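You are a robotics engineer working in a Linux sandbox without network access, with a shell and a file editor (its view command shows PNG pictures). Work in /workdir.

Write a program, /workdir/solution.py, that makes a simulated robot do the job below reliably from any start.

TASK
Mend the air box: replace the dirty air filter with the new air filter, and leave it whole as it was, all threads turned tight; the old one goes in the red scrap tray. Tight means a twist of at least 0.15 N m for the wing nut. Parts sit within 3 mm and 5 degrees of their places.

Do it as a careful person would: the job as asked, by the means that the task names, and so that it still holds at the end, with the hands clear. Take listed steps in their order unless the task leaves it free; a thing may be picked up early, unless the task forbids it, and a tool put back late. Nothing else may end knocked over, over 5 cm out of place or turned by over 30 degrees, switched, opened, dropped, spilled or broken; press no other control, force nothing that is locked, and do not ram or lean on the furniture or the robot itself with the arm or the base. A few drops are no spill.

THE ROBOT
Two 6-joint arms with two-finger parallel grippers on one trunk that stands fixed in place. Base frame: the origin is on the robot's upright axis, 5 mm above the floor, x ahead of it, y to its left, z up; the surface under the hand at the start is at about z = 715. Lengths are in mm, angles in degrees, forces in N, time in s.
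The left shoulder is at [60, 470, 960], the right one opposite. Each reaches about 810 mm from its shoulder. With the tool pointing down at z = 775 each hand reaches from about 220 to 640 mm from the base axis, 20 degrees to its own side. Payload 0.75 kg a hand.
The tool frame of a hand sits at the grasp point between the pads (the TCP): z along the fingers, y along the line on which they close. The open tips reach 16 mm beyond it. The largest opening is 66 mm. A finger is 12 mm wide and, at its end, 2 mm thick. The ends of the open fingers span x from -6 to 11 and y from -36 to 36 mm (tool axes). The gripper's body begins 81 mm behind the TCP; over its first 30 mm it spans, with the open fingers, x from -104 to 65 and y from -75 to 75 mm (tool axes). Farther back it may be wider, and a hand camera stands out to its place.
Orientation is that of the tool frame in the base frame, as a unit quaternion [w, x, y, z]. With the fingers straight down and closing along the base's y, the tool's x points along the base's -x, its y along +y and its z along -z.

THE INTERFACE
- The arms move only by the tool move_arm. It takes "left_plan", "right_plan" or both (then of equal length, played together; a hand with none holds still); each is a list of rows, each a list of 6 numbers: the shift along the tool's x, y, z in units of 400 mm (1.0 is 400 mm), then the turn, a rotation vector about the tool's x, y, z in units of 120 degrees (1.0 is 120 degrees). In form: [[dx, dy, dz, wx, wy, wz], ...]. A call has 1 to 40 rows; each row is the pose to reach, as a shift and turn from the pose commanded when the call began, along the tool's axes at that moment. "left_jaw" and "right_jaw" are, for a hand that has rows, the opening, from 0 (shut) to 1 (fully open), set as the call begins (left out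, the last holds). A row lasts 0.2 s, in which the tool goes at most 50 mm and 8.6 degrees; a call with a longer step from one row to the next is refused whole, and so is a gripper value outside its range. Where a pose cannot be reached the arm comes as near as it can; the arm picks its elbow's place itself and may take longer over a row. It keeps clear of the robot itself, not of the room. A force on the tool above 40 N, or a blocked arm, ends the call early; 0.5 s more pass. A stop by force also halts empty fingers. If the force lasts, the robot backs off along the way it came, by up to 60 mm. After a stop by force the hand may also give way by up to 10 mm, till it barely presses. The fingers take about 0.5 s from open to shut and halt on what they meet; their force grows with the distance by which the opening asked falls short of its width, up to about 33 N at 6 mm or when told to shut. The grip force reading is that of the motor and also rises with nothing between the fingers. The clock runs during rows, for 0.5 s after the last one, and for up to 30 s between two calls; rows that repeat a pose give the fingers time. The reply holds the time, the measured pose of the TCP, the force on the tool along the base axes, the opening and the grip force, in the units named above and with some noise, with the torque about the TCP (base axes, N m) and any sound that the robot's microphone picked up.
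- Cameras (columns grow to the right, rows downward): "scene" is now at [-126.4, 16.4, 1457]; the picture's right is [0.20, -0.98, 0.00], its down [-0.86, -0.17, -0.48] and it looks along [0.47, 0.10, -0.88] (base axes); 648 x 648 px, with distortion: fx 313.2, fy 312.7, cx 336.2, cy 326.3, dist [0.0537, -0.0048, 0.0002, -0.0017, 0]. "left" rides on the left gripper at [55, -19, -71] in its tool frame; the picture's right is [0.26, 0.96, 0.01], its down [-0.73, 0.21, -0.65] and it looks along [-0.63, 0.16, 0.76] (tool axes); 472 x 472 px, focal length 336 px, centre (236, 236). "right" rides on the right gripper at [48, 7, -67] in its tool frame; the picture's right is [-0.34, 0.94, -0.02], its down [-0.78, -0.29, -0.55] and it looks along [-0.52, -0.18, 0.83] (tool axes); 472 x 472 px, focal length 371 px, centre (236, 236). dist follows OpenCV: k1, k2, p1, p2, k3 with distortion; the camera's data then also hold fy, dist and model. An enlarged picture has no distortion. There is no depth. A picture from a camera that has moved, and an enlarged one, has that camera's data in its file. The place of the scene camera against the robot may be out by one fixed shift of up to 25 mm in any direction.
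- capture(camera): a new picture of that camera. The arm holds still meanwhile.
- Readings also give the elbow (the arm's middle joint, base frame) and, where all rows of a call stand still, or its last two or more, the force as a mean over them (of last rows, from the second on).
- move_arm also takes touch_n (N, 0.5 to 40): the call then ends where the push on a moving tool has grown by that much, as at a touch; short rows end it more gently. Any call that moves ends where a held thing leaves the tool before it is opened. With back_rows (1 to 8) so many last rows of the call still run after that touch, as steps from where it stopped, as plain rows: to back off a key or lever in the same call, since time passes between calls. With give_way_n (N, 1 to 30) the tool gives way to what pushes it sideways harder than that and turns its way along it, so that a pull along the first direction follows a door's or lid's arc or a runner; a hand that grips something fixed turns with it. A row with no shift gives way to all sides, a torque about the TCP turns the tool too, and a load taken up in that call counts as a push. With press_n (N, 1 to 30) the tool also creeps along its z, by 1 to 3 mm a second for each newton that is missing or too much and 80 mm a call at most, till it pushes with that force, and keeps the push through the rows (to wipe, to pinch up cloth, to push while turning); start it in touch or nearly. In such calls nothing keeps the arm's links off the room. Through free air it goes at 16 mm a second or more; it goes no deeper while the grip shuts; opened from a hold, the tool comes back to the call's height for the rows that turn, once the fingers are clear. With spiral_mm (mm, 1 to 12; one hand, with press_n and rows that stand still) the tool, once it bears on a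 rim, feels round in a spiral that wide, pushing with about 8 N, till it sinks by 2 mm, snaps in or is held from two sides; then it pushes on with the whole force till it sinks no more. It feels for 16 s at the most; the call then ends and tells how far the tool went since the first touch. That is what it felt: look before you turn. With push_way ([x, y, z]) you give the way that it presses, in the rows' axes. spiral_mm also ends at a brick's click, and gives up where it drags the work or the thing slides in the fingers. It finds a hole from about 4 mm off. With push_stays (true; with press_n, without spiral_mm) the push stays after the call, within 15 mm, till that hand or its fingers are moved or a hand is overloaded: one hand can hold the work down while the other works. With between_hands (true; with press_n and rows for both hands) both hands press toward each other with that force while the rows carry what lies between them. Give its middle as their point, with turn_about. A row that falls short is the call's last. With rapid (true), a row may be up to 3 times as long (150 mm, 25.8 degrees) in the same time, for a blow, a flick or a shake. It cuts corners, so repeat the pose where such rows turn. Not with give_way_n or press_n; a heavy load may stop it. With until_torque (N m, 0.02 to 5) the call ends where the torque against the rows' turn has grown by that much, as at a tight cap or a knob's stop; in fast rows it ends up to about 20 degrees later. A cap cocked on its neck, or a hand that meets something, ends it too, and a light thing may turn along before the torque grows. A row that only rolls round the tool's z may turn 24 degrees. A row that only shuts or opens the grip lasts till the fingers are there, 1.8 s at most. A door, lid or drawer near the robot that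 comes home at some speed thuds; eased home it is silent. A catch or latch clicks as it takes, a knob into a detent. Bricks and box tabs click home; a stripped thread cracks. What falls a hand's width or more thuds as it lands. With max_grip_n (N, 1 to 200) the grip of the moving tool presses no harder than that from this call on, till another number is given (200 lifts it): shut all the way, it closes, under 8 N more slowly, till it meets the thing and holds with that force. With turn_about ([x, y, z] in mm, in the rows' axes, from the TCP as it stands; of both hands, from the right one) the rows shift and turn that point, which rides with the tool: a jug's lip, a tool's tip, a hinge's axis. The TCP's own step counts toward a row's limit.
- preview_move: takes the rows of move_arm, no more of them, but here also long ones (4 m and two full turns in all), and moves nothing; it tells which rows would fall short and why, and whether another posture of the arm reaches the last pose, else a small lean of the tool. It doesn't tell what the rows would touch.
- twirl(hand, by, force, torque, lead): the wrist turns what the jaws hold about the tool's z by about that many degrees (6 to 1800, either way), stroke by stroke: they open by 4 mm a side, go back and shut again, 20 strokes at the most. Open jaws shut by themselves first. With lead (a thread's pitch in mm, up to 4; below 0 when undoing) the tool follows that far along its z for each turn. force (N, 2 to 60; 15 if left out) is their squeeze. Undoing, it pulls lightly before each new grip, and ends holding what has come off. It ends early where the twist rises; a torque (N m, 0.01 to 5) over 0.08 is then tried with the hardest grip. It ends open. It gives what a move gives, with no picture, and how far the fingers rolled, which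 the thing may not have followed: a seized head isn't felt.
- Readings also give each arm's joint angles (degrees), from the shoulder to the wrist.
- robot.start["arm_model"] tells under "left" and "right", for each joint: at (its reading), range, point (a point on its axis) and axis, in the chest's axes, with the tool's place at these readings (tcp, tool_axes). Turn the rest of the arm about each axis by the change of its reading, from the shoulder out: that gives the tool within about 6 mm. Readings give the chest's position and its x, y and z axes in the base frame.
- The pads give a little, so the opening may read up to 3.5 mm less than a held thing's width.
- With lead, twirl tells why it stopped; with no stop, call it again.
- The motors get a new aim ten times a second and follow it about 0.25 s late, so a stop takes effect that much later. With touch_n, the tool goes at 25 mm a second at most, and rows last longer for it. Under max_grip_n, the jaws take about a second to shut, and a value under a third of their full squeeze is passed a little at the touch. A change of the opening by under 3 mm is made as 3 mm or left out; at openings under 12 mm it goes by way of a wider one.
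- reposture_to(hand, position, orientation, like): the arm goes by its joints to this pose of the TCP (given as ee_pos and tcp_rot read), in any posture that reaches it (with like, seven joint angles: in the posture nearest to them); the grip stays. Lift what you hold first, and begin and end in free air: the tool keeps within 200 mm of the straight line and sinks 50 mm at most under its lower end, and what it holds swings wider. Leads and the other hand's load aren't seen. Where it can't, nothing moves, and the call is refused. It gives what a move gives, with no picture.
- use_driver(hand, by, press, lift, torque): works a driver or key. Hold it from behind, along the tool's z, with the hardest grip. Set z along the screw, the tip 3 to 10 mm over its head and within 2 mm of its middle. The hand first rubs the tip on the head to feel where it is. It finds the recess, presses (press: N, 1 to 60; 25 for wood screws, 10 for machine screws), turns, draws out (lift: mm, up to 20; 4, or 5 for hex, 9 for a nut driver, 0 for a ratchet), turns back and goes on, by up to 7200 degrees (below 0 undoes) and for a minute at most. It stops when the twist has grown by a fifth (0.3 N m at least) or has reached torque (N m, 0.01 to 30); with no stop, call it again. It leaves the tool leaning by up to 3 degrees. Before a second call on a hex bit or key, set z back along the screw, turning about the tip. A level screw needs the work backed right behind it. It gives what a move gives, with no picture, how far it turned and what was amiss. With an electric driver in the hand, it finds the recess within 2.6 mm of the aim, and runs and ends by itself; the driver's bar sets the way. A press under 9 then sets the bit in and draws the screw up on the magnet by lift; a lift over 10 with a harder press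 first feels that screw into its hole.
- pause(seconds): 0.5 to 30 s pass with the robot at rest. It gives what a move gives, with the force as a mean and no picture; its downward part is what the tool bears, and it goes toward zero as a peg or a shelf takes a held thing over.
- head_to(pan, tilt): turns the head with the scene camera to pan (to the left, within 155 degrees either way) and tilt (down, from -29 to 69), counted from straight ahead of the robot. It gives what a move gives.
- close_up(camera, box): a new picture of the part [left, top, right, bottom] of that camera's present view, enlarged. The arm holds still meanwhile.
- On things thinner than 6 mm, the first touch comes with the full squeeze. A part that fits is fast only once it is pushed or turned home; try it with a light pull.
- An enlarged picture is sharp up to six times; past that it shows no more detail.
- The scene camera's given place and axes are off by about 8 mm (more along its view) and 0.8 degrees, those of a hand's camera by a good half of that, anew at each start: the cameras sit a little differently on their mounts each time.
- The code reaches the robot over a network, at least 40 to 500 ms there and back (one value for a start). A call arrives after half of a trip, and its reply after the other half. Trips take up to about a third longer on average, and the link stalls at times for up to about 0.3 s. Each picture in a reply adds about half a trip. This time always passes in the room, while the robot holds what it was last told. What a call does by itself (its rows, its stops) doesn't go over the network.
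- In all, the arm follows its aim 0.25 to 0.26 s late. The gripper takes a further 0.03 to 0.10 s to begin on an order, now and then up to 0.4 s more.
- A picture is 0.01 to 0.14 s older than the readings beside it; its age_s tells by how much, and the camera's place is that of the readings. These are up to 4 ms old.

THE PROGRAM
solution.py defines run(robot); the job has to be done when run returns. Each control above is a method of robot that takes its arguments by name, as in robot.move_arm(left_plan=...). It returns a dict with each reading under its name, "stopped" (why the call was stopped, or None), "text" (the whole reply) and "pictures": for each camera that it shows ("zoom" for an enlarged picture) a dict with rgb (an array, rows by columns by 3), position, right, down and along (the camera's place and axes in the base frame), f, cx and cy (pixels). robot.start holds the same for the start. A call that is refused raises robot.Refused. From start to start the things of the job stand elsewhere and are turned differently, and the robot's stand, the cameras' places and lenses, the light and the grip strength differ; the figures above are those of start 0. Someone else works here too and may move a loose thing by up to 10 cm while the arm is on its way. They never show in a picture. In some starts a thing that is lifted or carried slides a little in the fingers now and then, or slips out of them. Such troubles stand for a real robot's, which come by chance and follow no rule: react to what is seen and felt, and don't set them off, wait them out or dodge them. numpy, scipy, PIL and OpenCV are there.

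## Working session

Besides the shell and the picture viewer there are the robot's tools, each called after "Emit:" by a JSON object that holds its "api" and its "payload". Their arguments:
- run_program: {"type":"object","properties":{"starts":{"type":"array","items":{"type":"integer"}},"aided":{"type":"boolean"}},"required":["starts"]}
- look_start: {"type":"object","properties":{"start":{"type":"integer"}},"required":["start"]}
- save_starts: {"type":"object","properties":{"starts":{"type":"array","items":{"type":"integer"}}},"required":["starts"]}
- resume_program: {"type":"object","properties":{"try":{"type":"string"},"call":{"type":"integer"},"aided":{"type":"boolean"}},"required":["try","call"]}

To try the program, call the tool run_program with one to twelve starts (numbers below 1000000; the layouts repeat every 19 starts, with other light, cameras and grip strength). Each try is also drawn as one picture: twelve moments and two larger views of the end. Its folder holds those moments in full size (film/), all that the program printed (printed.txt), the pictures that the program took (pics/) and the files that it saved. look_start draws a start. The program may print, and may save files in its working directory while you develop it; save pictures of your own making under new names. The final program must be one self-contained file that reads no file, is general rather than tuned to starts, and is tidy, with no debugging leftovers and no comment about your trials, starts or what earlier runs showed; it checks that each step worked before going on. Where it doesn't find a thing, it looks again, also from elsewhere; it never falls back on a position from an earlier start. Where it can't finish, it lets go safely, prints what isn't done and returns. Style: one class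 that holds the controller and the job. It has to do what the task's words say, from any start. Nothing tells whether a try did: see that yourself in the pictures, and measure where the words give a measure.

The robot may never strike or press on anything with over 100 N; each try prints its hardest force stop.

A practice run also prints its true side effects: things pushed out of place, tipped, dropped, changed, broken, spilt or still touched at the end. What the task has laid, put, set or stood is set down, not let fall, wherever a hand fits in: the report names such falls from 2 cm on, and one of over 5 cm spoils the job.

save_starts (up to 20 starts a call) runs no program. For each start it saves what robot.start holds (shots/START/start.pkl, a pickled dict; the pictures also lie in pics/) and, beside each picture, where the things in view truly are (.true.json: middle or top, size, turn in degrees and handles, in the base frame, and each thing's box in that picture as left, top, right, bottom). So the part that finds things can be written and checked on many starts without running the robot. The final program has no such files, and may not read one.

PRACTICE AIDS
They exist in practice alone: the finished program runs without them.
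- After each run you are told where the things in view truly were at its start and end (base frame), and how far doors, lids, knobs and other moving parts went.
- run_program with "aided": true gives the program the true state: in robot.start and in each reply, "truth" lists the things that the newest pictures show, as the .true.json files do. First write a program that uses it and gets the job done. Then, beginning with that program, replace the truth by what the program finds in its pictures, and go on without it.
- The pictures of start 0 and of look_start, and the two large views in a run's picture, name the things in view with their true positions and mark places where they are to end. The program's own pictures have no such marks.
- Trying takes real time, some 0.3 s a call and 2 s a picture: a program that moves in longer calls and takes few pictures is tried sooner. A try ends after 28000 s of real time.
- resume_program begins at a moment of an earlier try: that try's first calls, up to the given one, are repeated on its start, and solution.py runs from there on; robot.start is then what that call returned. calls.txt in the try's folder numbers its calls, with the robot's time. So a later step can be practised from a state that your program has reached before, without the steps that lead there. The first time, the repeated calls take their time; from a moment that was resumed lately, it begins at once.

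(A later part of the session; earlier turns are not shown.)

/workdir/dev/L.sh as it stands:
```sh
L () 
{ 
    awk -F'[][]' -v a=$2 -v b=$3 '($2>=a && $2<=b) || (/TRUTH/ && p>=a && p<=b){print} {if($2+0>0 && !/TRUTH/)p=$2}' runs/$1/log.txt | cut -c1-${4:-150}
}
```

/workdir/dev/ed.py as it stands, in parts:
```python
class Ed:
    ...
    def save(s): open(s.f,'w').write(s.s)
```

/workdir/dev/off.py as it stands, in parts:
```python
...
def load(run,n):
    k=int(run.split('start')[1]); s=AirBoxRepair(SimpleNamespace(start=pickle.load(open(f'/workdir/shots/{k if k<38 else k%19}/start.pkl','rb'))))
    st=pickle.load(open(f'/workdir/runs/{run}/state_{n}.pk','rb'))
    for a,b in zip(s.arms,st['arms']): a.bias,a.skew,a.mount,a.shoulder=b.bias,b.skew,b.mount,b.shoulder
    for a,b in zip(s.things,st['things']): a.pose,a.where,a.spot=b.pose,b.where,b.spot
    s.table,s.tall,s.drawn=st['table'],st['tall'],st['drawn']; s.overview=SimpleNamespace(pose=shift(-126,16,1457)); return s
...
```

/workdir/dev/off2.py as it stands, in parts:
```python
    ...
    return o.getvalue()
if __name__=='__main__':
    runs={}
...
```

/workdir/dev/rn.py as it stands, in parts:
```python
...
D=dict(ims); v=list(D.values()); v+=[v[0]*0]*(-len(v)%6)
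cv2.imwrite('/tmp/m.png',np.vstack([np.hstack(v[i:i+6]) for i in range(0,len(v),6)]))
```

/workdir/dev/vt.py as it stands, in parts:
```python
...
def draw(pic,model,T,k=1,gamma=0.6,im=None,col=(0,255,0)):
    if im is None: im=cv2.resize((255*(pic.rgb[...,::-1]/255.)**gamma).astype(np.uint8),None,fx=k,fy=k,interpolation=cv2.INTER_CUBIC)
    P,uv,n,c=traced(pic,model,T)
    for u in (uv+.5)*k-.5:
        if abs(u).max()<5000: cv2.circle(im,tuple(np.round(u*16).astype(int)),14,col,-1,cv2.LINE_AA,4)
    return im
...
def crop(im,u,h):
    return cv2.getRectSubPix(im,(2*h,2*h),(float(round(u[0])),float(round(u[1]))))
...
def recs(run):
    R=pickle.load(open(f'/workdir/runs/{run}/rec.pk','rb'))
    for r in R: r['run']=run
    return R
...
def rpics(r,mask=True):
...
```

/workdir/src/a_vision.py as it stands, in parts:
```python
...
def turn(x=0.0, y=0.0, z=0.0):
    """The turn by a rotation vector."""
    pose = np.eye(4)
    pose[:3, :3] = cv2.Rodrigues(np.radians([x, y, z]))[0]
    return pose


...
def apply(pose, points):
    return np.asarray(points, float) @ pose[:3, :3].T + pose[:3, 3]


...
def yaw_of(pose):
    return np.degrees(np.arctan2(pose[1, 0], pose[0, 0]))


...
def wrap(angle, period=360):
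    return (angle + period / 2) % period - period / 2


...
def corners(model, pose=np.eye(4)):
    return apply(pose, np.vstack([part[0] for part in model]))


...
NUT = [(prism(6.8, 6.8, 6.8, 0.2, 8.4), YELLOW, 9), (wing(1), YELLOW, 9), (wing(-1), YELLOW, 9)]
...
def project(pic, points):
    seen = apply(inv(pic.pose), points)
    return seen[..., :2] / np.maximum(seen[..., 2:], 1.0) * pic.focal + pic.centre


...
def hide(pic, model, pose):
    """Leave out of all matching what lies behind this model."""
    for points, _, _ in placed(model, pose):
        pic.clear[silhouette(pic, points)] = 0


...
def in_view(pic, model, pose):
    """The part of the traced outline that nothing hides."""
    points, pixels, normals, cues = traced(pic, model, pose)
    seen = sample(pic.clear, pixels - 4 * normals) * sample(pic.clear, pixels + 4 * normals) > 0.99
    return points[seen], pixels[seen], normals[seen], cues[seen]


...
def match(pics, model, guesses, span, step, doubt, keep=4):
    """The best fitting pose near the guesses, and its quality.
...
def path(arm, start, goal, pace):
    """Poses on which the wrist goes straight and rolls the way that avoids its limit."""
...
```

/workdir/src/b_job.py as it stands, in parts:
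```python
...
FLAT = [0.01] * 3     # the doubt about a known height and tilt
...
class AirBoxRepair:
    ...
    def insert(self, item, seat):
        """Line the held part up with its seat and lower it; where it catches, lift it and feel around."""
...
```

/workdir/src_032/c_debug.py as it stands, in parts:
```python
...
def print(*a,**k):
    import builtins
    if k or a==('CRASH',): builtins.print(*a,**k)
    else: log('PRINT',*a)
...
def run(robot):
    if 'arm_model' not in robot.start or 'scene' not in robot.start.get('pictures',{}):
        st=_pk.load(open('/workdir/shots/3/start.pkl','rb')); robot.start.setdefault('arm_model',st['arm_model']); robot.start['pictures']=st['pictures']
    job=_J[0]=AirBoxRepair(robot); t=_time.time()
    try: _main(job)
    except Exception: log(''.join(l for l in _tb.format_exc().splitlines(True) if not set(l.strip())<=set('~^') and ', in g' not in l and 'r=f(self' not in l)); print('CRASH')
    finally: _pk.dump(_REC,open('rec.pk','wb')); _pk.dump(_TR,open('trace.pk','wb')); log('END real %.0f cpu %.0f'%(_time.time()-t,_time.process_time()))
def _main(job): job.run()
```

Emit:
{"api": "resume_program", "payload": {"try": "034_start69", "call": 753, "aided": true}}

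```text
start 69: the program ran to its end; ended at 1471 s after 259 calls; force stops 0; side effects: ab nut is still touched; picture: runs/035_start69/film.png
truly, at the start (base frame, mm): black air box middle [472.0, -32.0, 769.0], turned -36.0 degrees; new air filter middle [598.0, -306.0, 752.0], turned -180.0 degrees; grey air box cover middle [472.0, -32.0, 797.0], turned -36.0 degrees; wing nut middle [420.0, 5.0, 812.0], turned -36.0 degrees; wing nut middle [524.0, -70.0, 812.0], turned -36.0 degrees; scrap top [364.0, 243.0, 728.0], turned -66.0 degrees; red scrap tray middle [364.0, 243.0, 741.0], turned -66.0 degrees; air box leaflet middle [590.0, 386.0, 857.0], turned -82.0 degrees
truly, at the end (base frame, mm): black air box middle [446.0, -76.0, 769.0], turned -45.0 degrees; new air filter middle [445.0, -75.0, 766.0], turned 134.0 degrees; grey air box cover middle [447.0, -75.0, 797.0], turned -45.0 degrees; wing nut middle [405.0, -30.0, 838.0], turned 160.0 degrees; wing nut middle [552.0, -211.0, 732.0], turned -164.0 degrees; dirty air filter middle [363.0, 249.0, 756.0], turned -66.0 degrees; scrap top [364.0, 243.0, 728.0], turned -66.0 degrees; red scrap tray middle [364.0, 243.0, 741.0], turned -66.0 degrees; air box leaflet middle [590.0, 386.0, 857.0], turned -82.0 degrees; small rag middle [832.0, -105.0, 901.0], its own corners [[768.0, -81.0, 894.0], [797.0, -153.0, 880.0], [895.0, -129.0, 913.0], [868.0, -53.0, 905.0]], 79% lying open; narrow oily rag middle [840.0, -5.0, 905.0], its own corners [[766.0, -23.0, 891.0], [843.0, -82.0, 899.0], [909.0, 10.0, 925.0], [830.0, 68.0, 919.0]], 76% lying open; T-handle scraper middle [835.0, 199.0, 918.0], turned -177.0 degrees
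```

```bash
cd /workdir && grep " X \|TEXT\|Error\|END\| lower" runs/035_start69/log.txt | cut -c1-190 | sed 's/\.0\b//g; s/,//g'
```

```text
[25] X ----- (0 0) est [0.3 -0.3 8.2 -90 0.1] true [0.4 -1.3 7.1 -89 1] F [-0.1 0.2 -5.6] T 0 box ([449 -73 769] -47 0)
[27]   lower 5.3 xy [-0.1 0.1] [1.6 2.4 11.9]
[28] X lowered est [0.1 0 5.3 -90.1 0.1] true [-0.3 -0.6 5.1 -89 1] F [1.6 2.4 11.9] T 0.05 box ([449 -73 769] -47 0)
[30] X twisted est [0 0.2 3 -125.2 0.1] true [-0.3 -0.6 2.1 57 6] F [10.7 15.1 -2.7] T 0.02 box ([449 -73 769] -47 0)
[32] X twisted est [-0.9 1.5 0.5 -160.2 0.2] true [0.4 0.1 0.1 44 0] F [-8.2 -9.8 -10.6] T 0.07 box ([449 -73 769] -47 0)
[34] X pulled -0.2 est [-0.9 4.2 0.3 -160.2 0.8] true [-0.3 -0.3 0.1 43 0] F [-7.2 -7.9 -14.2] T 0.02 box ([447 -74 769] -46 0)
[39] X undone est [1.9 3.6 0.6 -39.6 0.8] true [-0.3 -0.3 0.1 -17 2] F [9 13.1 -4.5] T -0.05 box ([447 -74 769] -46 0)
[41] X lifted est [1.8 4.2 8.8 -39.6 1] true [-1.1 0.4 9.1 -17 2] F [-2 -1.4 -7.1] T -0.01 box ([447 -74 769] -46 0)
[61] X ----- (1.5 0) est [-0.8 -1.5 7.7 -91.1 0.5] true [-1 -2.4 7.1 -89 0] F [-13.8 -17.2 -1.5] T -0.03 box ([447 -74 769] -46 0)
[62]   lower 5.7 xy [0.1 0.4] [8.7 9.3 12.4]
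[63] X lowered est [-0.7 -1.4 5.7 -90.3 0.1] true [-1 -2.4 5.1 -88 1] F [8.7 9.3 12.4] T -0.02 box ([447 -74 769] -46 0)
[65] X twisted est [-0.9 -0.8 5.7 -125.1 0.1] true [-1.7 -1.7 5.1 57 0] F [4.3 6.2 -3.3] T 0.07 box ([447 -74 769] -46 0)
[67] X twisted est [-0.8 -0.8 5.8 -160.3 0.4] true [-1.7 -1.7 5.1 22 1] F [8.4 10.5 -2.2] T 0.02 box ([447 -74 769] -46 0)
[69] X pulled 12.3 est [-0.6 -4.3 18.1 -160.2 1] true [-1 -5.3 17.1 22 1] F [15.8 18.2 -1.8] T 0.03 box ([447 -74 769] -46 0)
[71] X lifted est [-0.6 -4.9 28.5 -160.3 1.2] true [-1 -5.3 28.1 22 1] F [-0.2 -2.4 -6.8] T 0.01 box ([447 -74 769] -46 0)
[81] X ----- (0 0) est [-0.4 0.5 8.3 -90.4 0.4] true [-1 -1 7.1 -88 1] F [-12.9 -17.3 -0.6] T -0.05 box ([447 -74 769] -46 0)
[83]   lower 4.5 xy [0.3 0.2] [3.5 2.8 13.4]
[84] X lowered est [-0.1 -0.3 4.5 -89.8 0.1] true [-0.3 -1.7 4.1 -87 2] F [3.5 2.8 13.4] T 0.05 box ([447 -74 769] -46 0)
[86] X twisted est [-1.4 -0.2 5.5 -124.9 0.2] true [-1.7 -1.7 5.1 58 2] F [12.6 16.7 -1.1] T -0.01 box ([447 -74 769] -46 0)
[88] X twisted est [-2.4 -1.2 6.2 -160 0.5] true [-2.4 -2.5 5.1 23 2] F [13.5 17.6 -2.3] T -0.02 box ([447 -74 769] -46 0)
[90] X pulled 8.4 est [-2.3 -2.2 14.7 -160 0.9] true [-2.4 -3.9 14.1 23 2] F [-1.7 -2.2 -6.3] T 0.01 box ([447 -74 769] -46 0)
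[92] X lifted est [-2.2 -5.4 29.4 -160 1.6] true [-1.7 -6 28.1 23 2] F [8.8 10.9 -3.7] T 0 box ([447 -74 769] -46 0)
[110] X ----- (-1.5 0) est [0.5 1 7.5 -90.4 0.4] true [-0.3 -0.3 6.1 -87 1] F [-11.7 -15.7 0.5] T 0.02 box ([447 -74 769] -46 0)
[112]   lower 1.3 xy [0.3 -0.4] [-3.2 -4.9 2.2]
[113] X lowered est [0.5 1.2 1.3 -90.1 0.3] true [-0.3 -0.3 0.1 -87 0] F [-3.2 -4.9 2.2] T 0.05 box ([447 -74 769] -46 0)
[115] X twisted est [0.7 1.2 0.7 -124.9 0.7] true [-0.3 -0.3 0.1 58 0] F [-4.8 -6.5 5.3] T 0.09 box ([447 -74 769] -46 0)
[117] X twisted est [0.6 1.5 0.5 -159.9 0.9] true [-0.3 -0.3 0.1 23 0] F [-12.8 -15.1 3] T 0.04 box ([447 -74 769] -46 0)
[119] X pulled 2.8 est [-0.4 2.2 3.3 -160.1 1.2] true [0.3 0.4 0.1 23 1] F [-1.8 -4.1 -12.3] T 0.01 box ([448 -75 771] -46 1)
[124] X undone est [0.4 1.6 1.4 -40.3 1.2] true [-0.3 -0.3 0.1 -37 2] F [13.3 18.2 -2.3] T 0 box ([447 -75 769] -46 0)
[126] X lifted est [-0.3 0.9 12.1 -40.3 1.2] true [0.4 -1 11.1 -37 2] F [-1.6 -1.4 -7.1] T 0 box ([447 -75 769] -46 0)
[138] X ----- (0 1.5) est [1.7 -1 6.6 -90.8 0.8] true [1.8 -2.4 5.1 -87 1] F [2 2.8 3.9] T -0.04 box ([447 -75 769] -46 0)
[139]   lower 6.4 xy [-0.5 0.7] [-0.6 0.3 7.8]
[140] X lowered est [1.8 -1.2 6.5 -89.9 0.3] true [1.8 -2.4 5.1 -86 1] F [-0.6 0.3 7.8] T -0.06 box ([447 -75 769] -46 0)
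[142] X twisted est [1.7 -1.5 6.4 -124.9 0.2] true [1.1 -3.1 5.1 59 2] F [-5 -8.5 4.4] T 0.02 box ([447 -75 769] -46 0)
[144] X twisted est [0.9 -2.2 6.3 -159.9 0.3] true [1.1 -3.1 5.1 24 2] F [1.8 2.7 3.8] T -0.01 box ([447 -75 769] -46 0)
[146] X pulled 4.1 est [0.5 -2.3 10.4 -160 0.2] true [0.4 -3.8 9.1 24 2] F [-1.5 -1.8 -6.4] T 0.04 box ([447 -75 769] -46 0)
[148] X lifted est [0.1 -1.7 18.1 -160 0.2] true [0.4 -2.4 17.1 24 2] F [-0.9 -1.7 -7.9] T 0 box ([447 -75 769] -46 0)
[160] X ----- (0 -1.5) est [-0.8 1.1 7.6 -90.6 0.1] true [-1 -1 6.1 -86 2] F [3.2 3.3 2.8] T -0.05 box ([447 -75 769] -46 0)
[162]   lower 6.5 xy [1.2 1.2] [7.9 8.4 12.7]
[163] X lowered est [-1.5 -0.9 6.5 -90 0.5] true [-1.7 -1.7 5.1 -85 1] F [7.9 8.4 12.7] T -0.01 box ([447 -75 769] -46 0)
[165] X twisted est [-1.1 -1.1 6.5 -125 0.8] true [-1.7 -3.2 5.1 60 1] F [-12.1 -17.5 1.9] T 0.03 box ([447 -75 769] -46 0)
[167] X twisted est [-1.9 -1.7 6.2 -160.1 0.9] true [-3.1 -3.2 5.1 25 2] F [-13.2 -16.1 0.1] T 0.06 box ([447 -75 769] -46 0)
[169] X pulled 5.9 est [-2.4 -2 12.1 -160.2 0.9] true [-3.1 -3.2 11.1 25 2] F [2.8 2.9 -6.3] T 0.03 box ([447 -75 769] -46 0)
[171] X lifted est [-3 -2.2 19.7 -160.2 0.7] true [-3.1 -3.2 19.1 25 2] F [-0.4 -2.6 -7.1] T -0.01 box ([447 -75 769] -46 0)
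[181] X ----- (2.5 0) est [-1.6 -2.5 7.3 -90.8 0.1] true [-1.7 -3.2 6.1 -85 2] F [3 5.2 -4.7] T -0.04 box ([447 -75 769] -46 0)
[183]   lower 4.9 xy [1.9 2.2] [-7.2 -9 7.7]
[184] X lowered est [-2 -4.9 4.8 -89.8 0.7] true [-1.7 -6 5.1 -84 6] F [-7.2 -9 7.7] T 0.05 box ([447 -75 769] -46 0)
[186] X twisted est [-3 -5.7 4.9 -124.8 1] true [-3.8 -6.7 5.1 61 5] F [-12.2 -18.4 2] T 0.04 box ([447 -75 769] -46 0)
[188] X twisted est [-4.9 -6.5 3.4 -159.7 1.4] true [-5.9 -7.5 4.1 26 5] F [-5.5 -7 1.9] T 0.03 box ([447 -75 769] -46 0)
[190] X pulled 4.5 est [-5.3 -6.8 7.9 -159.8 1.2] true [-5.9 -7.5 8.1 26 5] F [-3.2 -2.2 -6.3] T 0.01 box ([447 -75 769] -46 0)
[192] X lifted est [-5.8 -6.9 15.3 -159.8 1.3] true [-5.9 -7.5 15.1 26 5] F [-1.2 -0.9 -6.9] T 0.01 box ([447 -75 769] -46 0)
[209] X ----- (0 0) est [0.2 0.1 7.5 -89.9 0.1] true [-0.3 -1.7 7.1 -84 6] F [-11.2 -14.8 -0.9] T 0 box ([447 -75 769] -46 0)
[211]   lower 1 xy [-0.6 -0.2] [-5.5 -6.8 5.6]
[212] X lowered est [0.3 0.6 1.1 -89.9 0.3] true [-0.3 -0.3 1.1 -84 5] F [-5.5 -6.8 5.6] T 0.01 box ([447 -75 769] -46 0)
[214] X twisted est [0.1 1.4 0.6 -125 0.4] true [-0.3 -0.3 1.1 61 4] F [-11.5 -17.9 2.9] T 0.01 box ([447 -75 769] -46 0)
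[216] X twisted est [-0.1 2.4 -0.7 -159.7 0.6] true [0.3 0.4 0.1 27 0] F [-8.1 -13.9 2.8] T 0.12 box ([447 -75 769] -46 0)
[218] X pulled 0.4 est [0 4.6 -0.3 -160 1.2] true [0.3 -0.7 0.1 25 0] F [-5.4 -9 -13.9] T 0.01 box ([446 -76 769] -45 0)
[223] X undone est [1 2.9 2.3 -40.6 0.7] true [-0.4 0 2.1 -35 3] F [-2.2 -3.6 -4.8] T -0.06 box ([446 -76 769] -45 0)
[225] X lifted est [1.2 4.3 9.7 -40.5 1.1] true [0.3 0.7 9.1 -35 3] F [-1.6 -1 -6.8] T 0 box ([446 -76 769] -45 0)
[232] X ----- (-2 2) est [2.4 0.4 7.8 -90.1 0.1] true [3.2 -3.5 7.1 -84 2] F [-2.5 -4.9 1.7] T -0.05 box ([446 -76 769] -45 0)
[234]   lower 5.9 xy [0.5 0.8] [5.1 8.8 13.8]
[235] X lowered est [2.7 -1 5.9 -90 0.4] true [3.2 -4.9 5.1 -84 2] F [5.1 8.8 13.8] T -0.04 box ([446 -76 769] -45 0)
[237] X twisted est [0.6 -0.4 5.7 -125.2 0.5] true [0.3 -4.9 5.1 61 2] F [-11.6 -18.6 2.3] T 0.1 box ([446 -76 769] -45 0)
[239] X twisted est [-0.2 1 5.4 -160.1 0.7] true [-0.4 -4.2 5.1 26 1] F [-11.8 -18.5 2.1] T 0.04 box ([446 -76 769] -45 0)
[241] X pulled 5 est [-0.3 2.2 10.4 -160.3 0.6] true [-0.4 -2.8 10.1 26 1] F [-0.5 0.1 -6.8] T 0.01 box ([446 -76 769] -45 0)
[243] X lifted est [-0.8 3.6 18.6 -160.4 0.6] true [-0.4 -1.4 18.1 26 1] F [-0.9 -2.2 -6.2] T 0.06 box ([446 -76 769] -45 0)
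[248] X ----- (0 0) est [0.5 -0.1 8.4 -90.1 0.3] true [-0.4 -4.2 7.1 -84 2] F [12.9 17.9 -3] T 0.03 box ([446 -76 769] -45 0)
[249]   lower 6.3 xy [0.3 0.8] [5.9 8.5 9]
[250] X lowered est [0.1 -0.9 6.3 -90.1 0.3] true [0.3 -4.9 5.1 -84 2] F [5.9 8.5 9] T -0.05 box ([446 -76 769] -45 0)
[252] X twisted est [-0.8 -0.7 5.9 -125.2 0.2] true [-1.1 -4.9 5.1 61 2] F [-10.7 -17.1 1.6] T 0.05 box ([446 -76 769] -45 0)
[254] X twisted est [-1.7 0.7 5.9 -160 0] true [-1.8 -4.2 5.1 26 1] F [-12.2 -20 2.5] T 0.12 box ([446 -76 769] -45 0)
[256] X pulled 3.9 est [-2 1.4 9.7 -160.1 0.3] true [-2.5 -3.5 9.1 26 1] F [-1.4 -1.6 -6.6] T 0.02 box ([446 -76 769] -45 0)
[258] X lifted est [-2.5 1 20.4 -160.2 0.2] true [-2.5 -3.5 20.1 25 1] F [5.9 5.9 -5.8] T 0 box ([446 -76 769] -45 0)
[259] END real 411 cpu 15
```

```bash
cd /workdir && cat dev/vt.py; . dev/L.sh; L 035_start69 225 250 200 | grep -v wfit_box
```

```text
import sys,pickle,json,glob,time; sys.path[:0]=['/workdir/dev','/workdir/src']
from a_vision import *
from mont import mont
np.set_printoptions(precision=2,suppress=True,linewidth=200)
def draw(pic,model,T,k=1,gamma=0.6,im=None,col=(0,255,0)):
    if im is None: im=cv2.resize((255*(pic.rgb[...,::-1]/255.)**gamma).astype(np.uint8),None,fx=k,fy=k,interpolation=cv2.INTER_CUBIC)
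    P,uv,n,c=traced(pic,model,T)
    for u in (uv+.5)*k-.5:
        if abs(u).max()<5000: cv2.circle(im,tuple(np.round(u*16).astype(int)),14,col,-1,cv2.LINE_AA,4)
    return im
def load(f):
    d=pickle.load(open(f,'rb')); p=picture(d['pic']); p.rgb=d['pic']['rgb']; p.st=d['state']; return p
def truth(st,name):
    return [shift(*t['centre'][:2],t['foot_top_z'][0])@turn(z=t['yaw']) for t in (st['truth'] if isinstance(st,dict) else st) if t['name']==name]
def v6(T): return np.r_[T[:3,3],turn_of(T)]
def crop(im,u,h):
    return cv2.getRectSubPix(im,(2*h,2*h),(float(round(u[0])),float(round(u[1]))))
def fmask(p,h='left'):
    w=p.st[h+'_opening']/2
    for sg in (1,-1):
        P=[[x,sg*(w+y),z] for z,xs,ys in ((17,(-1,11),(-.5,3)),(-40,(-20,24),(-.5,30))) for x in xs for y in ys]+[[-30,sg*(w+y),-62] for y in (-.5,60)]
        cv2.fillConvexPoly(p.clear,cv2.convexHull(project(p,apply(p.st['tool'],P)).astype(np.int32)),0)
def shot(s):
    st=pickle.load(open(f'/workdir/shots/{s}/start.pkl','rb')); d=dict(st['pictures']['scene']); j=json.load(open(f'/workdir/shots/{s}/pics/000_scene.json'))
    K=np.array([[d['f'],0,d['cx']],[0,j.get('fy',d['f']),d['cy']],[0,0,1]]); K2=K.copy(); K2[1,1]=d['f']
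    d['rgb']=cv2.undistort(d['rgb'],K,np.array(j.get('dist',[0.]*5)),None,K2); p=picture(d,'scene'); p.rgb=d['rgb']; p.st=st
    t=json.load(open(f'/workdir/shots/{s}/pics/000_scene.true.json')); p.tr=t if isinstance(t,list) else t.get('things',t)
    return p
def recs(run):
    R=pickle.load(open(f'/workdir/runs/{run}/rec.pk','rb'))
    for r in R: r['run']=run
    return R
def recpic(r):
    cs=[int(l.split()[0]) for l in open(f"/workdir/runs/{r['run']}/calls.txt") if 'capture' in l or 'close_up' in l]
    fs=sorted([x for x in glob.glob(f"/workdir/runs/{r['run']}/pics/*.png") if '/000_' not in x],key=lambda x:int(x.split('/')[-1].split('_')[0]))
    f=fs[r['idx']] if 'idx' in r else fs[cs.index(r['call'])]
    rgb=cv2.imread(f)[...,::-1].copy()
    p=picture(dict(rgb=rgb,right=[1,0,0],down=[0,1,0],along=[0,0,1],position=[0,0,0],f=r['f'],cx=0,cy=0),'x'); p.rgb=rgb
    p.pose=r['cam']; p.centre=r['c']; p.clear=np.float32(np.unpackbits(r['clear'])[:p.clear.size].reshape(p.clear.shape)); return p
_FS={}
def rpics(r,mask=True):
    if r['run'] not in _FS: _FS[r['run']]=sorted([x for x in glob.glob(f"/workdir/runs/{r['run']}/pics/*.png") if '/000_' not in x],key=lambda x:int(x.split('/')[-1].split('_')[0]))
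    out=[]
    for d in r['pics']:
        rgb=cv2.imread(_FS[r['run']][d['idx']])[...,::-1].copy()
        p=picture(dict(rgb=rgb,right=[1,0,0],down=[0,1,0],along=[0,0,1],position=[0,0,0],f=d['f'],cx=0,cy=0),'x'); p.rgb=rgb
        p.pose=d['cam']; p.centre=d['c']
        if mask: p.clear=np.float32(np.unpackbits(d['clear'])[:p.clear.size].reshape(p.clear.shape))
        out.append(p)
    return out
[225] X lifted est [1.2 4.3 9.7 -40.5 1.1] true [0.3 0.7 9.1 -35 3] F [-1.6, -1.0, -6.8] T 0.0 box ([446.0, -76.0, 769.0], -45.0, 0)
[226]   #110 sight_hold_firstnut r q 0.88 [6.5 -0.2 16.4 157.6 175] chg [1.1 0 -0.8 0 0.6 1] 
[226]   sight_hold True [4.9 -0.3 -2.1] tilt [-0.5 5]
[230]   #112 watch_nut_firstnut s q 0.80 [398.9 -22.9 818.4 42.9 0.1] chg [-2.6 -2.1 0 0 0 0] 
[230]   #113 wfit_nut s q 0.00 [398.9 -22.9 818.4 42.9 0.1] chg [0 0 0 0 0 0] 
[231]   observe False [2.4 0.4 7.8 -90.1 0.1] true [3.2 -3.5 7.1 -84 2] link [2.6 1 0.5]
[232] X ----- (-2, 2) est [2.4 0.4 7.8 -90.1 0.1] true [3.2 -3.5 7.1 -84 2] F [-2.5, -4.9, 1.7] T -0.05 box ([446.0, -76.0, 769.0], -45.0, 0)
[234]   lower 5.9 xy [0.5 0.8] [5.1, 8.8, 13.8]
[235] X lowered est [2.7 -1 5.9 -90 0.4] true [3.2 -4.9 5.1 -84 2] F [5.1, 8.8, 13.8] T -0.04 box ([446.0, -76.0, 769.0], -45.0, 0)
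[237] X twisted est [0.6 -0.4 5.7 -125.2 0.5] true [0.3 -4.9 5.1 61 2] F [-11.6, -18.6, 2.3] T 0.1 box ([446.0, -76.0, 769.0], -45.0, 0)
[239] X twisted est [-0.2 1 5.4 -160.1 0.7] true [-0.4 -4.2 5.1 26 1] F [-11.8, -18.5, 2.1] T 0.04 box ([446.0, -76.0, 769.0], -45.0, 0)
[241] X pulled 5.0 est [-0.3 2.2 10.4 -160.3 0.6] true [-0.4 -2.8 10.1 26 1] F [-0.5, 0.1, -6.8] T 0.01 box ([446.0, -76.0, 769.0], -45.0, 0)
[243] X lifted est [-0.8 3.6 18.6 -160.4 0.6] true [-0.4 -1.4 18.1 26 1] F [-0.9, -2.2, -6.2] T 0.06 box ([446.0, -76.0, 769.0], -45.0, 0)
[244]   #115 sight_hold_firstnut r q 0.91 [6.5 0.2 16.1 157.3 174.5] chg [0 0.4 -0.2 0 0.5 -0.3] 
[244]   sight_hold True [4.7 0.1 -2.3] tilt [-0.4 5.5]
[246]   #117 watch_nut_firstnut s q 0.80 [401.3 -23.7 818.9 42.9 0.3] chg [-2 -1.8 0 0 0 0] 
[246]   #118 wfit_nut s q 0.00 [401.3 -23.7 818.9 42.9 0.3] chg [0 0 0 0 0 0] 
[247]   observe False [0.5 -0.1 8.4 -90.1 0.3] true [-0.4 -4.2 7.1 -84 2] link [2.4 0.7 0.5]
[248] X ----- (0, 0) est [0.5 -0.1 8.4 -90.1 0.3] true [-0.4 -4.2 7.1 -84 2] F [12.9, 17.9, -3.0] T 0.03 box ([446.0, -76.0, 769.0], -45.0, 0)
[249]   lower 6.3 xy [0.3 0.8] [5.9, 8.5, 9.0]
[250] X lowered est [0.1 -0.9 6.3 -90.1 0.3] true [0.3 -4.9 5.1 -84 2] F [5.9, 8.5, 9.0] T -0.05 box ([446.0, -76.0, 769.0], -45.0, 0)
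```

```bash
cd /workdir && cat > dev/wn.py <<'E'
import sys; sys.path.insert(0,'/workdir/dev')
from vt import *
from multiprocessing import Pool
cv2.setNumThreads(1)
np.set_printoptions(precision=1)
def camof(r):
    c=r['pics'][0]['cam'][:3,3]; return 's' if c[2]>1300 else 'a'
def cases(run):
    R=recs(run); out=[]
    for i,r in enumerate(R):
        if r['tag'].startswith('watch_nut') and r['truth']:
            b=[t for t in r['truth'] if t['name']=='black air box']; ns=[t for t in r['truth'] if 'nut' in t['name']]
            if not b or not ns: continue
            y=yaw_of(r['box'])+wrap(b[0]['yaw']-yaw_of(r['box']),180)
            box=R[i-1]['T']; mid=apply(inv(box)@r['T'],[0,0,8.45])
            tr=[(apply(turn(z=-y),np.subtract(t['centre'],b[0]['centre']))+[0,0,45.6],t) for t in ns]
            true,t=min(tr,key=lambda v:norm(v[0]-mid))
            if norm(true-mid)>15 or mid[2]>80+6+8.45+12: continue
            st=R[i+2] if i+2<len(R) and R[i+2]['tag']=='wfit_stud' else None
            out.append(dict(run=run,n=r['n'],cam=camof(r),box=R[i-1],rough=r,nut=R[i+1],stud=st,true=true,tilt=t['tilt']))
    return out
def err(c,T,box=None):
    box=c['box']['T'] if box is None else box
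    mid=apply(inv(box)@T,[0,0,8.45]); ray=mid-apply(inv(box),c['rough']['pics'][0]['cam'][:3,3]); ray/=norm(ray)
    h=np.cross(ray,[0,0,1]); h/=norm(h); v=np.cross(h,ray); e=mid-c['true']; return np.array([e@h,e@v])
def allcases(pats=('031','032','033','034','035')):
    return sum([cases(f.split('/')[-2]) for p in pats for f in sorted(glob.glob(f'/workdir/runs/{p}*/rec.pk'))],[])
if __name__=='__main__':
    C=allcases(); print(len(C))
    for cam in 'sa':
        print(cam)
        for lo,hi in ((0,.45),(.45,.55),(.55,.65),(.65,.75),(.75,1.1)):
            row=[]
            for l2,h2 in ((0,.01),(.01,.45),(.45,.55),(.55,.7),(.7,1.1)):
                S=[c for c in C if c['cam']==cam and lo<=c['rough']['q']<hi and l2<=c['nut']['q']<h2]
                if not S: row.append(' '*20); continue
                a=norm([err(c,c['rough']['T']) for c in S],axis=1); b=norm([err(c,c['nut']['T']) for c in S],axis=1)
                row.append('%3d %.1f/%.1f %.1f/%.1f '%(len(S),np.median(a),np.percentile(a,90),np.median(b),np.percentile(b,90)))
            print('%.2f'%lo,'|'.join(row))
E
python3 dev/wn.py
```

```text
720
s
0.00  23 12.2/14.0 12.2/14.0 |  2 11.9/12.9 11.8/12.8 |                    |  1 5.6/5.6 5.6/5.6 |                    
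0.45   1 9.3/9.3 9.3/9.3 |  1 1.7/1.7 2.1/2.1 |  2 3.7/3.9 2.2/2.4 |  4 3.5/5.3 2.0/4.7 | 31 1.1/1.8 1.1/1.8 
0.55   3 2.3/2.6 2.3/2.6 |                    |  2 3.4/5.1 3.2/4.7 |  7 1.0/2.1 1.0/1.3 |114 1.1/2.3 0.9/1.5 
0.65   2 1.3/2.0 1.3/2.0 |                    |  5 1.4/1.9 0.5/1.4 | 10 1.0/2.2 1.0/2.0 | 94 1.1/2.1 0.8/1.4 
0.75   6 0.8/1.4 0.8/1.4 |                    |                    | 10 0.7/1.6 1.2/1.4 | 44 1.2/2.0 0.9/1.5 
a
0.00   3 3.2/3.3 3.2/3.4 | 19 2.4/4.2 2.1/3.8 |  6 1.4/2.5 1.4/3.1 | 14 1.1/3.3 1.1/3.5 | 12 1.0/1.8 1.0/1.6 
0.45   2 3.0/3.2 3.0/3.2 | 13 3.0/4.5 1.8/4.3 | 10 2.7/3.4 2.4/4.2 | 22 1.1/3.3 1.1/2.8 | 79 0.9/1.6 1.0/1.5 
0.55                     |  5 1.2/2.5 1.1/2.0 |  7 0.9/1.5 0.6/1.4 | 16 1.3/2.9 1.4/2.5 | 73 0.9/2.1 1.2/2.0 
0.65                     |                    |  3 1.9/2.2 1.8/2.6 |  1 2.4/2.4 2.4/2.4 | 44 1.0/2.6 0.9/1.9 
0.75                     |                    |                    |  2 0.7/0.7 0.5/0.7 | 27 1.0/2.2 1.1/1.7 
```

```bash
cd /workdir && cat > dev/wn2.py <<'E'
from wn import *
from collections import Counter
C=allcases()
print(Counter(c['run'] for c in C if c['cam']=='s' and c['rough']['q']<.45))
bad=[c for c in C if c['cam']=='a' and (norm(err(c,c['nut']['T']))>2.2 or c['nut']['q']<.55)]
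print(Counter(c['run'] for c in bad))
D={(c['run'],c['rough']['tag']):c for c in bad}; sel=list(D.values())[:17]
D={(c['run'],c['rough']['tag']):c for c in C if c['cam']=='s' and (norm(err(c,c['nut']['T']))>2.5)}; sel+=list(D.values())[:7]
ims=[]
for c in sel:
    r=c['rough']; p=rpics(r)[0]; T=r['T']; k=2000/p.focal*norm((T-p.pose)[:3,3])/300
    im=draw(p,r['model'],T,k,0.5); u=(project(p,apply(T,[0,0,10]))+.5)*k; im=crop(im,u,150)
    cv2.putText(im,'%s %d %.2f %.2f %s'%(c['run'][1:3]+c['run'][9:],r['n'],r['q'],c['nut']['q'],err(c,T)),(2,14),0,.42,(0,255,255)); ims.append(im)
ims+=[ims[0]*0]*(-len(ims)%6)
cv2.imwrite('/tmp/m.png',np.vstack([np.hstack(ims[i:i+6]) for i in range(0,len(ims),6)]))
E
cd dev; python3 wn2.py
```

```text
Counter({'033_start57': 14, '034_start65': 12})
Counter({'033_start57': 15, '033_start63': 12, '032_start40': 10, '031_start54': 6, '034_start65': 6, '033_start58': 5, '031_start39': 3, '031_start42': 3, '032_start47': 3, '033_start51': 3, '034_start62': 3, '032_start43': 2, '032_start46': 2, '033_start60': 2, '031_start41': 1, '032_start52': 1, '034_start66': 1, '034_start69': 1, '034_start70': 1, '035_start69': 1})
```

View /tmp/m.png

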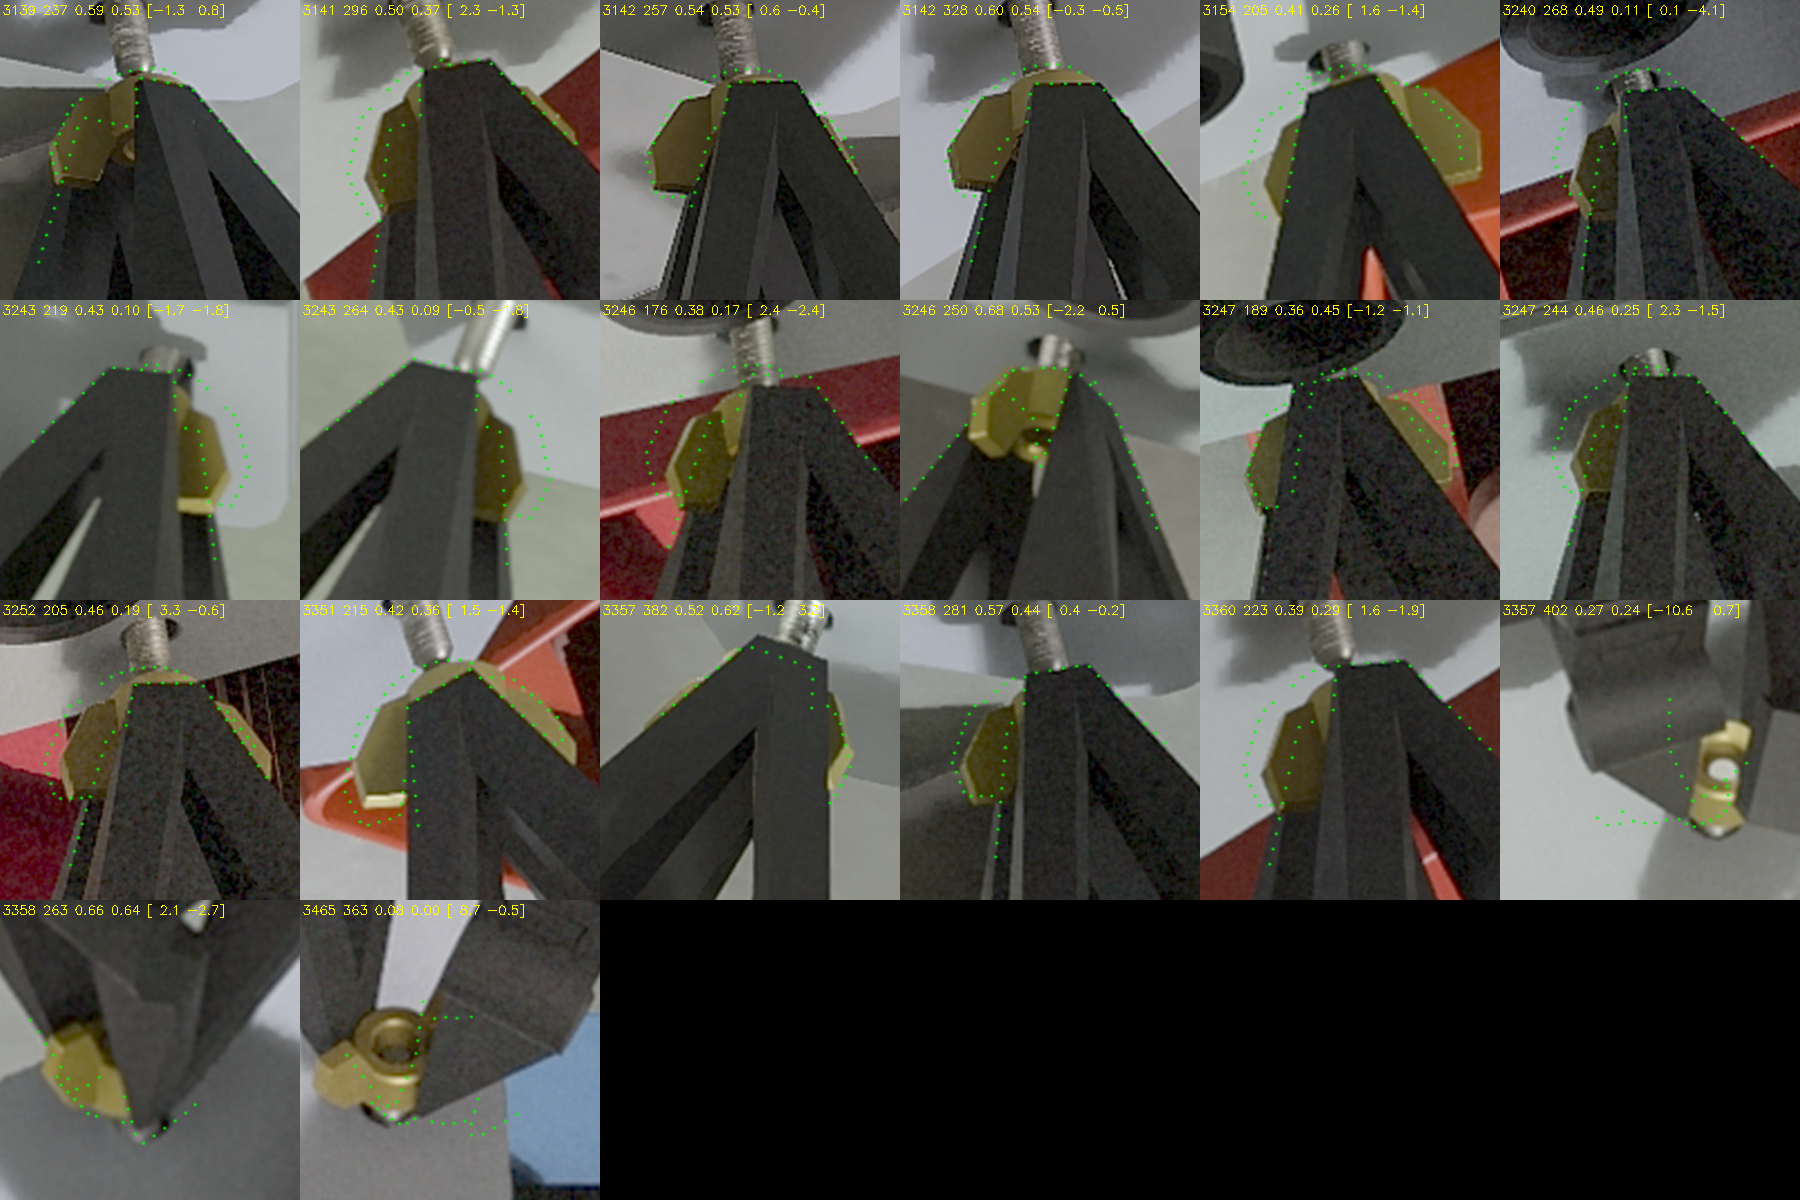

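```bash
cd /workdir && nproc && cat > dev/wn3.py <<'E'
from wn import *
C=allcases(); FLAT=[.01]*3
def one(i):
    c=C[i]; r=c['rough']; both=r['model']; hand=[(p,q,l-10) for p,q,l in both[3:]]; res=[(c['nut']['q'],*err(c,c['nut']['T']),0)]
    for mask in (True,False):
        pic=rpics(r,mask)[0]
        rough,q0=(r['T'],r['q']) if mask else match([pic],both,[r['g']],12,2,[4,4,*FLAT,1])
        hide(pic,min(hand[:2],hand[2:],key=lambda f:norm(corners(f,rough)-pic.pose[:3,3])),rough)
        T,q=match([pic],NUT,[rough],5,1,[1.5,1.5,*FLAT,2]); res.append((q,*err(c,T),len(in_view(pic,NUT,T)[0])))
    return res
if __name__=='__main__':
    with Pool(4) as P: R=np.array(P.map(one,range(len(C)),8))
    np.save('/tmp/wn3.npy',R); cam=np.array([c['cam'] for c in C])
    for k in 'sa':
        for v in range(R.shape[1]):
            row=[]
            for lo,hi in ((0,.01),(.01,.45),(.45,.55),(.55,.7),(.7,1.1)):
                S=R[(cam==k)&(R[:,v,0]>=lo)&(R[:,v,0]<hi),v]; e=norm(S[:,1:3],axis=1)
                row.append('%3d %.1f/%.1f/%4.1f '%(len(S),np.median(e),np.percentile(e,90),e.max()) if len(S) else ' '*17)
            print(k,v,'|'.join(row))
E
cd dev; time python3 wn3.py
```

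```text
2
Still running in the background as job /tmp/bash_jobs.1000/06a2e75a191a (pid 11495).
```

```bash
ps aux | grep wn3 | head; cat /tmp/bash_jobs.1000/06a2e75a191a/stdout; free -m
```

```text
agent    11847  0.0  0.0   4320  2660 ?        S    14:16   0:00 grep wn3
2
               total        used        free      shared  buff/cache   available
Mem:            3984        3911         157          13          78          72
Swap:              0           0           0
```

```bash
kill -- -$(cat /tmp/bash_jobs.1000/06a2e75a191a/pid); sleep 2; cd /workdir; sed -i "s/log('END real %.0f cpu %.0f'%(_time.time()-t,_time.process_time()))/log('END real %.0f cpu %.0f mem %.0f'%(_time.time()-t,_time.process_time(),__import__('resource').getrusage(0).ru_maxrss\/1e3))/" src/c_debug.py; cd dev; python3 - <<'E'
from wn import *
pickle.dump(allcases(),open('/tmp/cases.pk','wb'))
E
sed -i "s/C=allcases();/import gc; C=pickle.load(open('\/tmp\/cases.pk','rb'));/; s/Pool(4)/Pool(2)/; s/    return res/    gc.collect(); return res/" wn3.py; time timeout 450 python3 wn3.py
```

```text
multiprocessing.pool.RemoteTraceback: 
"""
Traceback (most recent call last):
  File "/workdir/dev/wn3.py", line 6, in one
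    pic=rpics(r,mask)[0]
        ~~~~~^^^^^^^^
  File "/workdir/dev/vt.py", line 48, in rpics
    if mask: p.clear=np.float32(np.unpackbits(d['clear'])[:p.clear.size].reshape(p.clear.shape))
                                ~~~~~~~~~~~~~~~~~~~~~~~~~~~~~~~~~~~~~~~~~~~~~~~~^^^^^^^^^^^^^^^
ValueError: cannot reshape array of size 222784 into shape (648,648)
"""

The above exception was the direct cause of the following exception:

Traceback (most recent call last):
  File "/workdir/dev/wn3.py", line 12, in <module>
    with Pool(2) as P: R=np.array(P.map(one,range(len(C)),8))
                                  ~~~~~^^^^^^^^^^^^^^^^^^^^^
ValueError: cannot reshape array of size 222784 into shape (648,648)

real	2m43.063s
user	4m26.309s
sys	0m2.026s
```

```bash
cd /workdir/dev; python3 - <<'E'
import pickle
C=pickle.load(open('/tmp/cases.pk','rb')); pickle.dump([c for c in C if c['run'][:3]!='035'],open('/tmp/cases.pk','wb'))
E
time timeout 450 python3 wn3.py
```

```text
s 0  29 10.9/14.0/14.3 |  3 10.6/12.5/13.0 |  9 1.2/2.9/ 5.1 | 29 1.1/2.4/ 5.8 |277 0.9/1.6/ 2.3 
s 1   9 2.9/11.9/13.3 | 22 10.7/16.6/18.5 |  4 0.9/7.1/ 9.6 | 23 1.1/4.9/ 7.0 |289 0.9/1.6/ 2.3 
s 2                  |  9 1.1/4.2/12.0 |  7 1.6/3.5/ 5.2 | 12 1.4/5.9/ 7.0 |319 0.9/1.7/ 2.3 
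a 0   5 3.2/3.3/ 3.4 | 37 1.8/3.9/10.6 | 26 1.4/4.1/ 4.4 | 52 1.0/2.9/ 4.2 |227 1.0/1.8/ 2.5 
a 1                  | 19 1.3/3.9/15.9 | 27 1.4/4.4/ 5.7 | 55 1.2/2.9/ 4.2 |246 1.0/1.8/ 2.5 
a 2                  | 19 1.3/3.9/15.9 | 27 1.4/4.4/ 5.7 | 55 1.2/2.9/ 4.2 |246 1.0/1.8/ 2.5 
real	2m34.279s
user	4m19.464s
sys	0m1.866s
```

```bash
cd /workdir && cat > dev/wn4.py <<'E'
from wn import *
import gc
from collections import Counter
C=pickle.load(open('/tmp/cases.pk','rb')); R=np.load('/tmp/wn3.npy'); FLAT=[.01]*3
bad=[c for c,r in zip(C,R) if norm(r[2,1:3])>2.4 or r[2,0]<.55]
print(Counter((c['run'],c['cam']) for c in bad))
D={}
for c in bad: D.setdefault((c['run'],c['rough']['tag'],c['cam']),[]).append(c)
sel=[c for v in D.values() for c in v[::5]][:30]
ims=[]
for c in sel:
    r=c['rough']; both=r['model']; hand=[(p,q,l-10) for p,q,l in both[3:]]; p=rpics(r,False)[0]
    rough,q0=match([p],both,[r['g']],12,2,[4,4,*FLAT,1])
    hide(p,min(hand[:2],hand[2:],key=lambda f:norm(corners(f,rough)-p.pose[:3,3])),rough)
    T,q=match([p],NUT,[rough],5,1,[1.5,1.5,*FLAT,2]); p.rgb[p.clear<.5,0]=70
    k=2000/p.focal*norm((T-p.pose)[:3,3])/300
    im=draw(p,NUT,T,k,0.5); u=(project(p,apply(T,[0,0,10]))+.5)*k; im=crop(im,u,150)
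    cv2.putText(im,'%s %d %.2f %.2f %s t%d'%(c['run'][1:3]+c['run'][9:],r['n'],q0,q,err(c,T),c['tilt']),(2,14),0,.42,(0,255,255)); ims.append(im); gc.collect()
ims+=[ims[0]*0]*(-len(ims)%6)
cv2.imwrite('/tmp/m.png',np.vstack([np.hstack(ims[i:i+6]) for i in range(0,len(ims),6)]))
E
cd dev; python3 wn4.py
```

```text
Counter({('033_start57', 's'): 16, ('033_start57', 'a'): 13, ('033_start63', 'a'): 12, ('031_start54', 'a'): 6, ('032_start40', 'a'): 6, ('034_start65', 'a'): 6, ('031_start39', 'a'): 3, ('031_start42', 'a'): 3, ('033_start51', 'a'): 3, ('033_start51', 's'): 2, ('033_start58', 'a'): 2, ('032_start47', 'a'): 1, ('034_start65', 's'): 1, ('034_start66', 'a'): 1, ('034_start69', 'a'): 1, ('034_start70', 'a'): 1})
```

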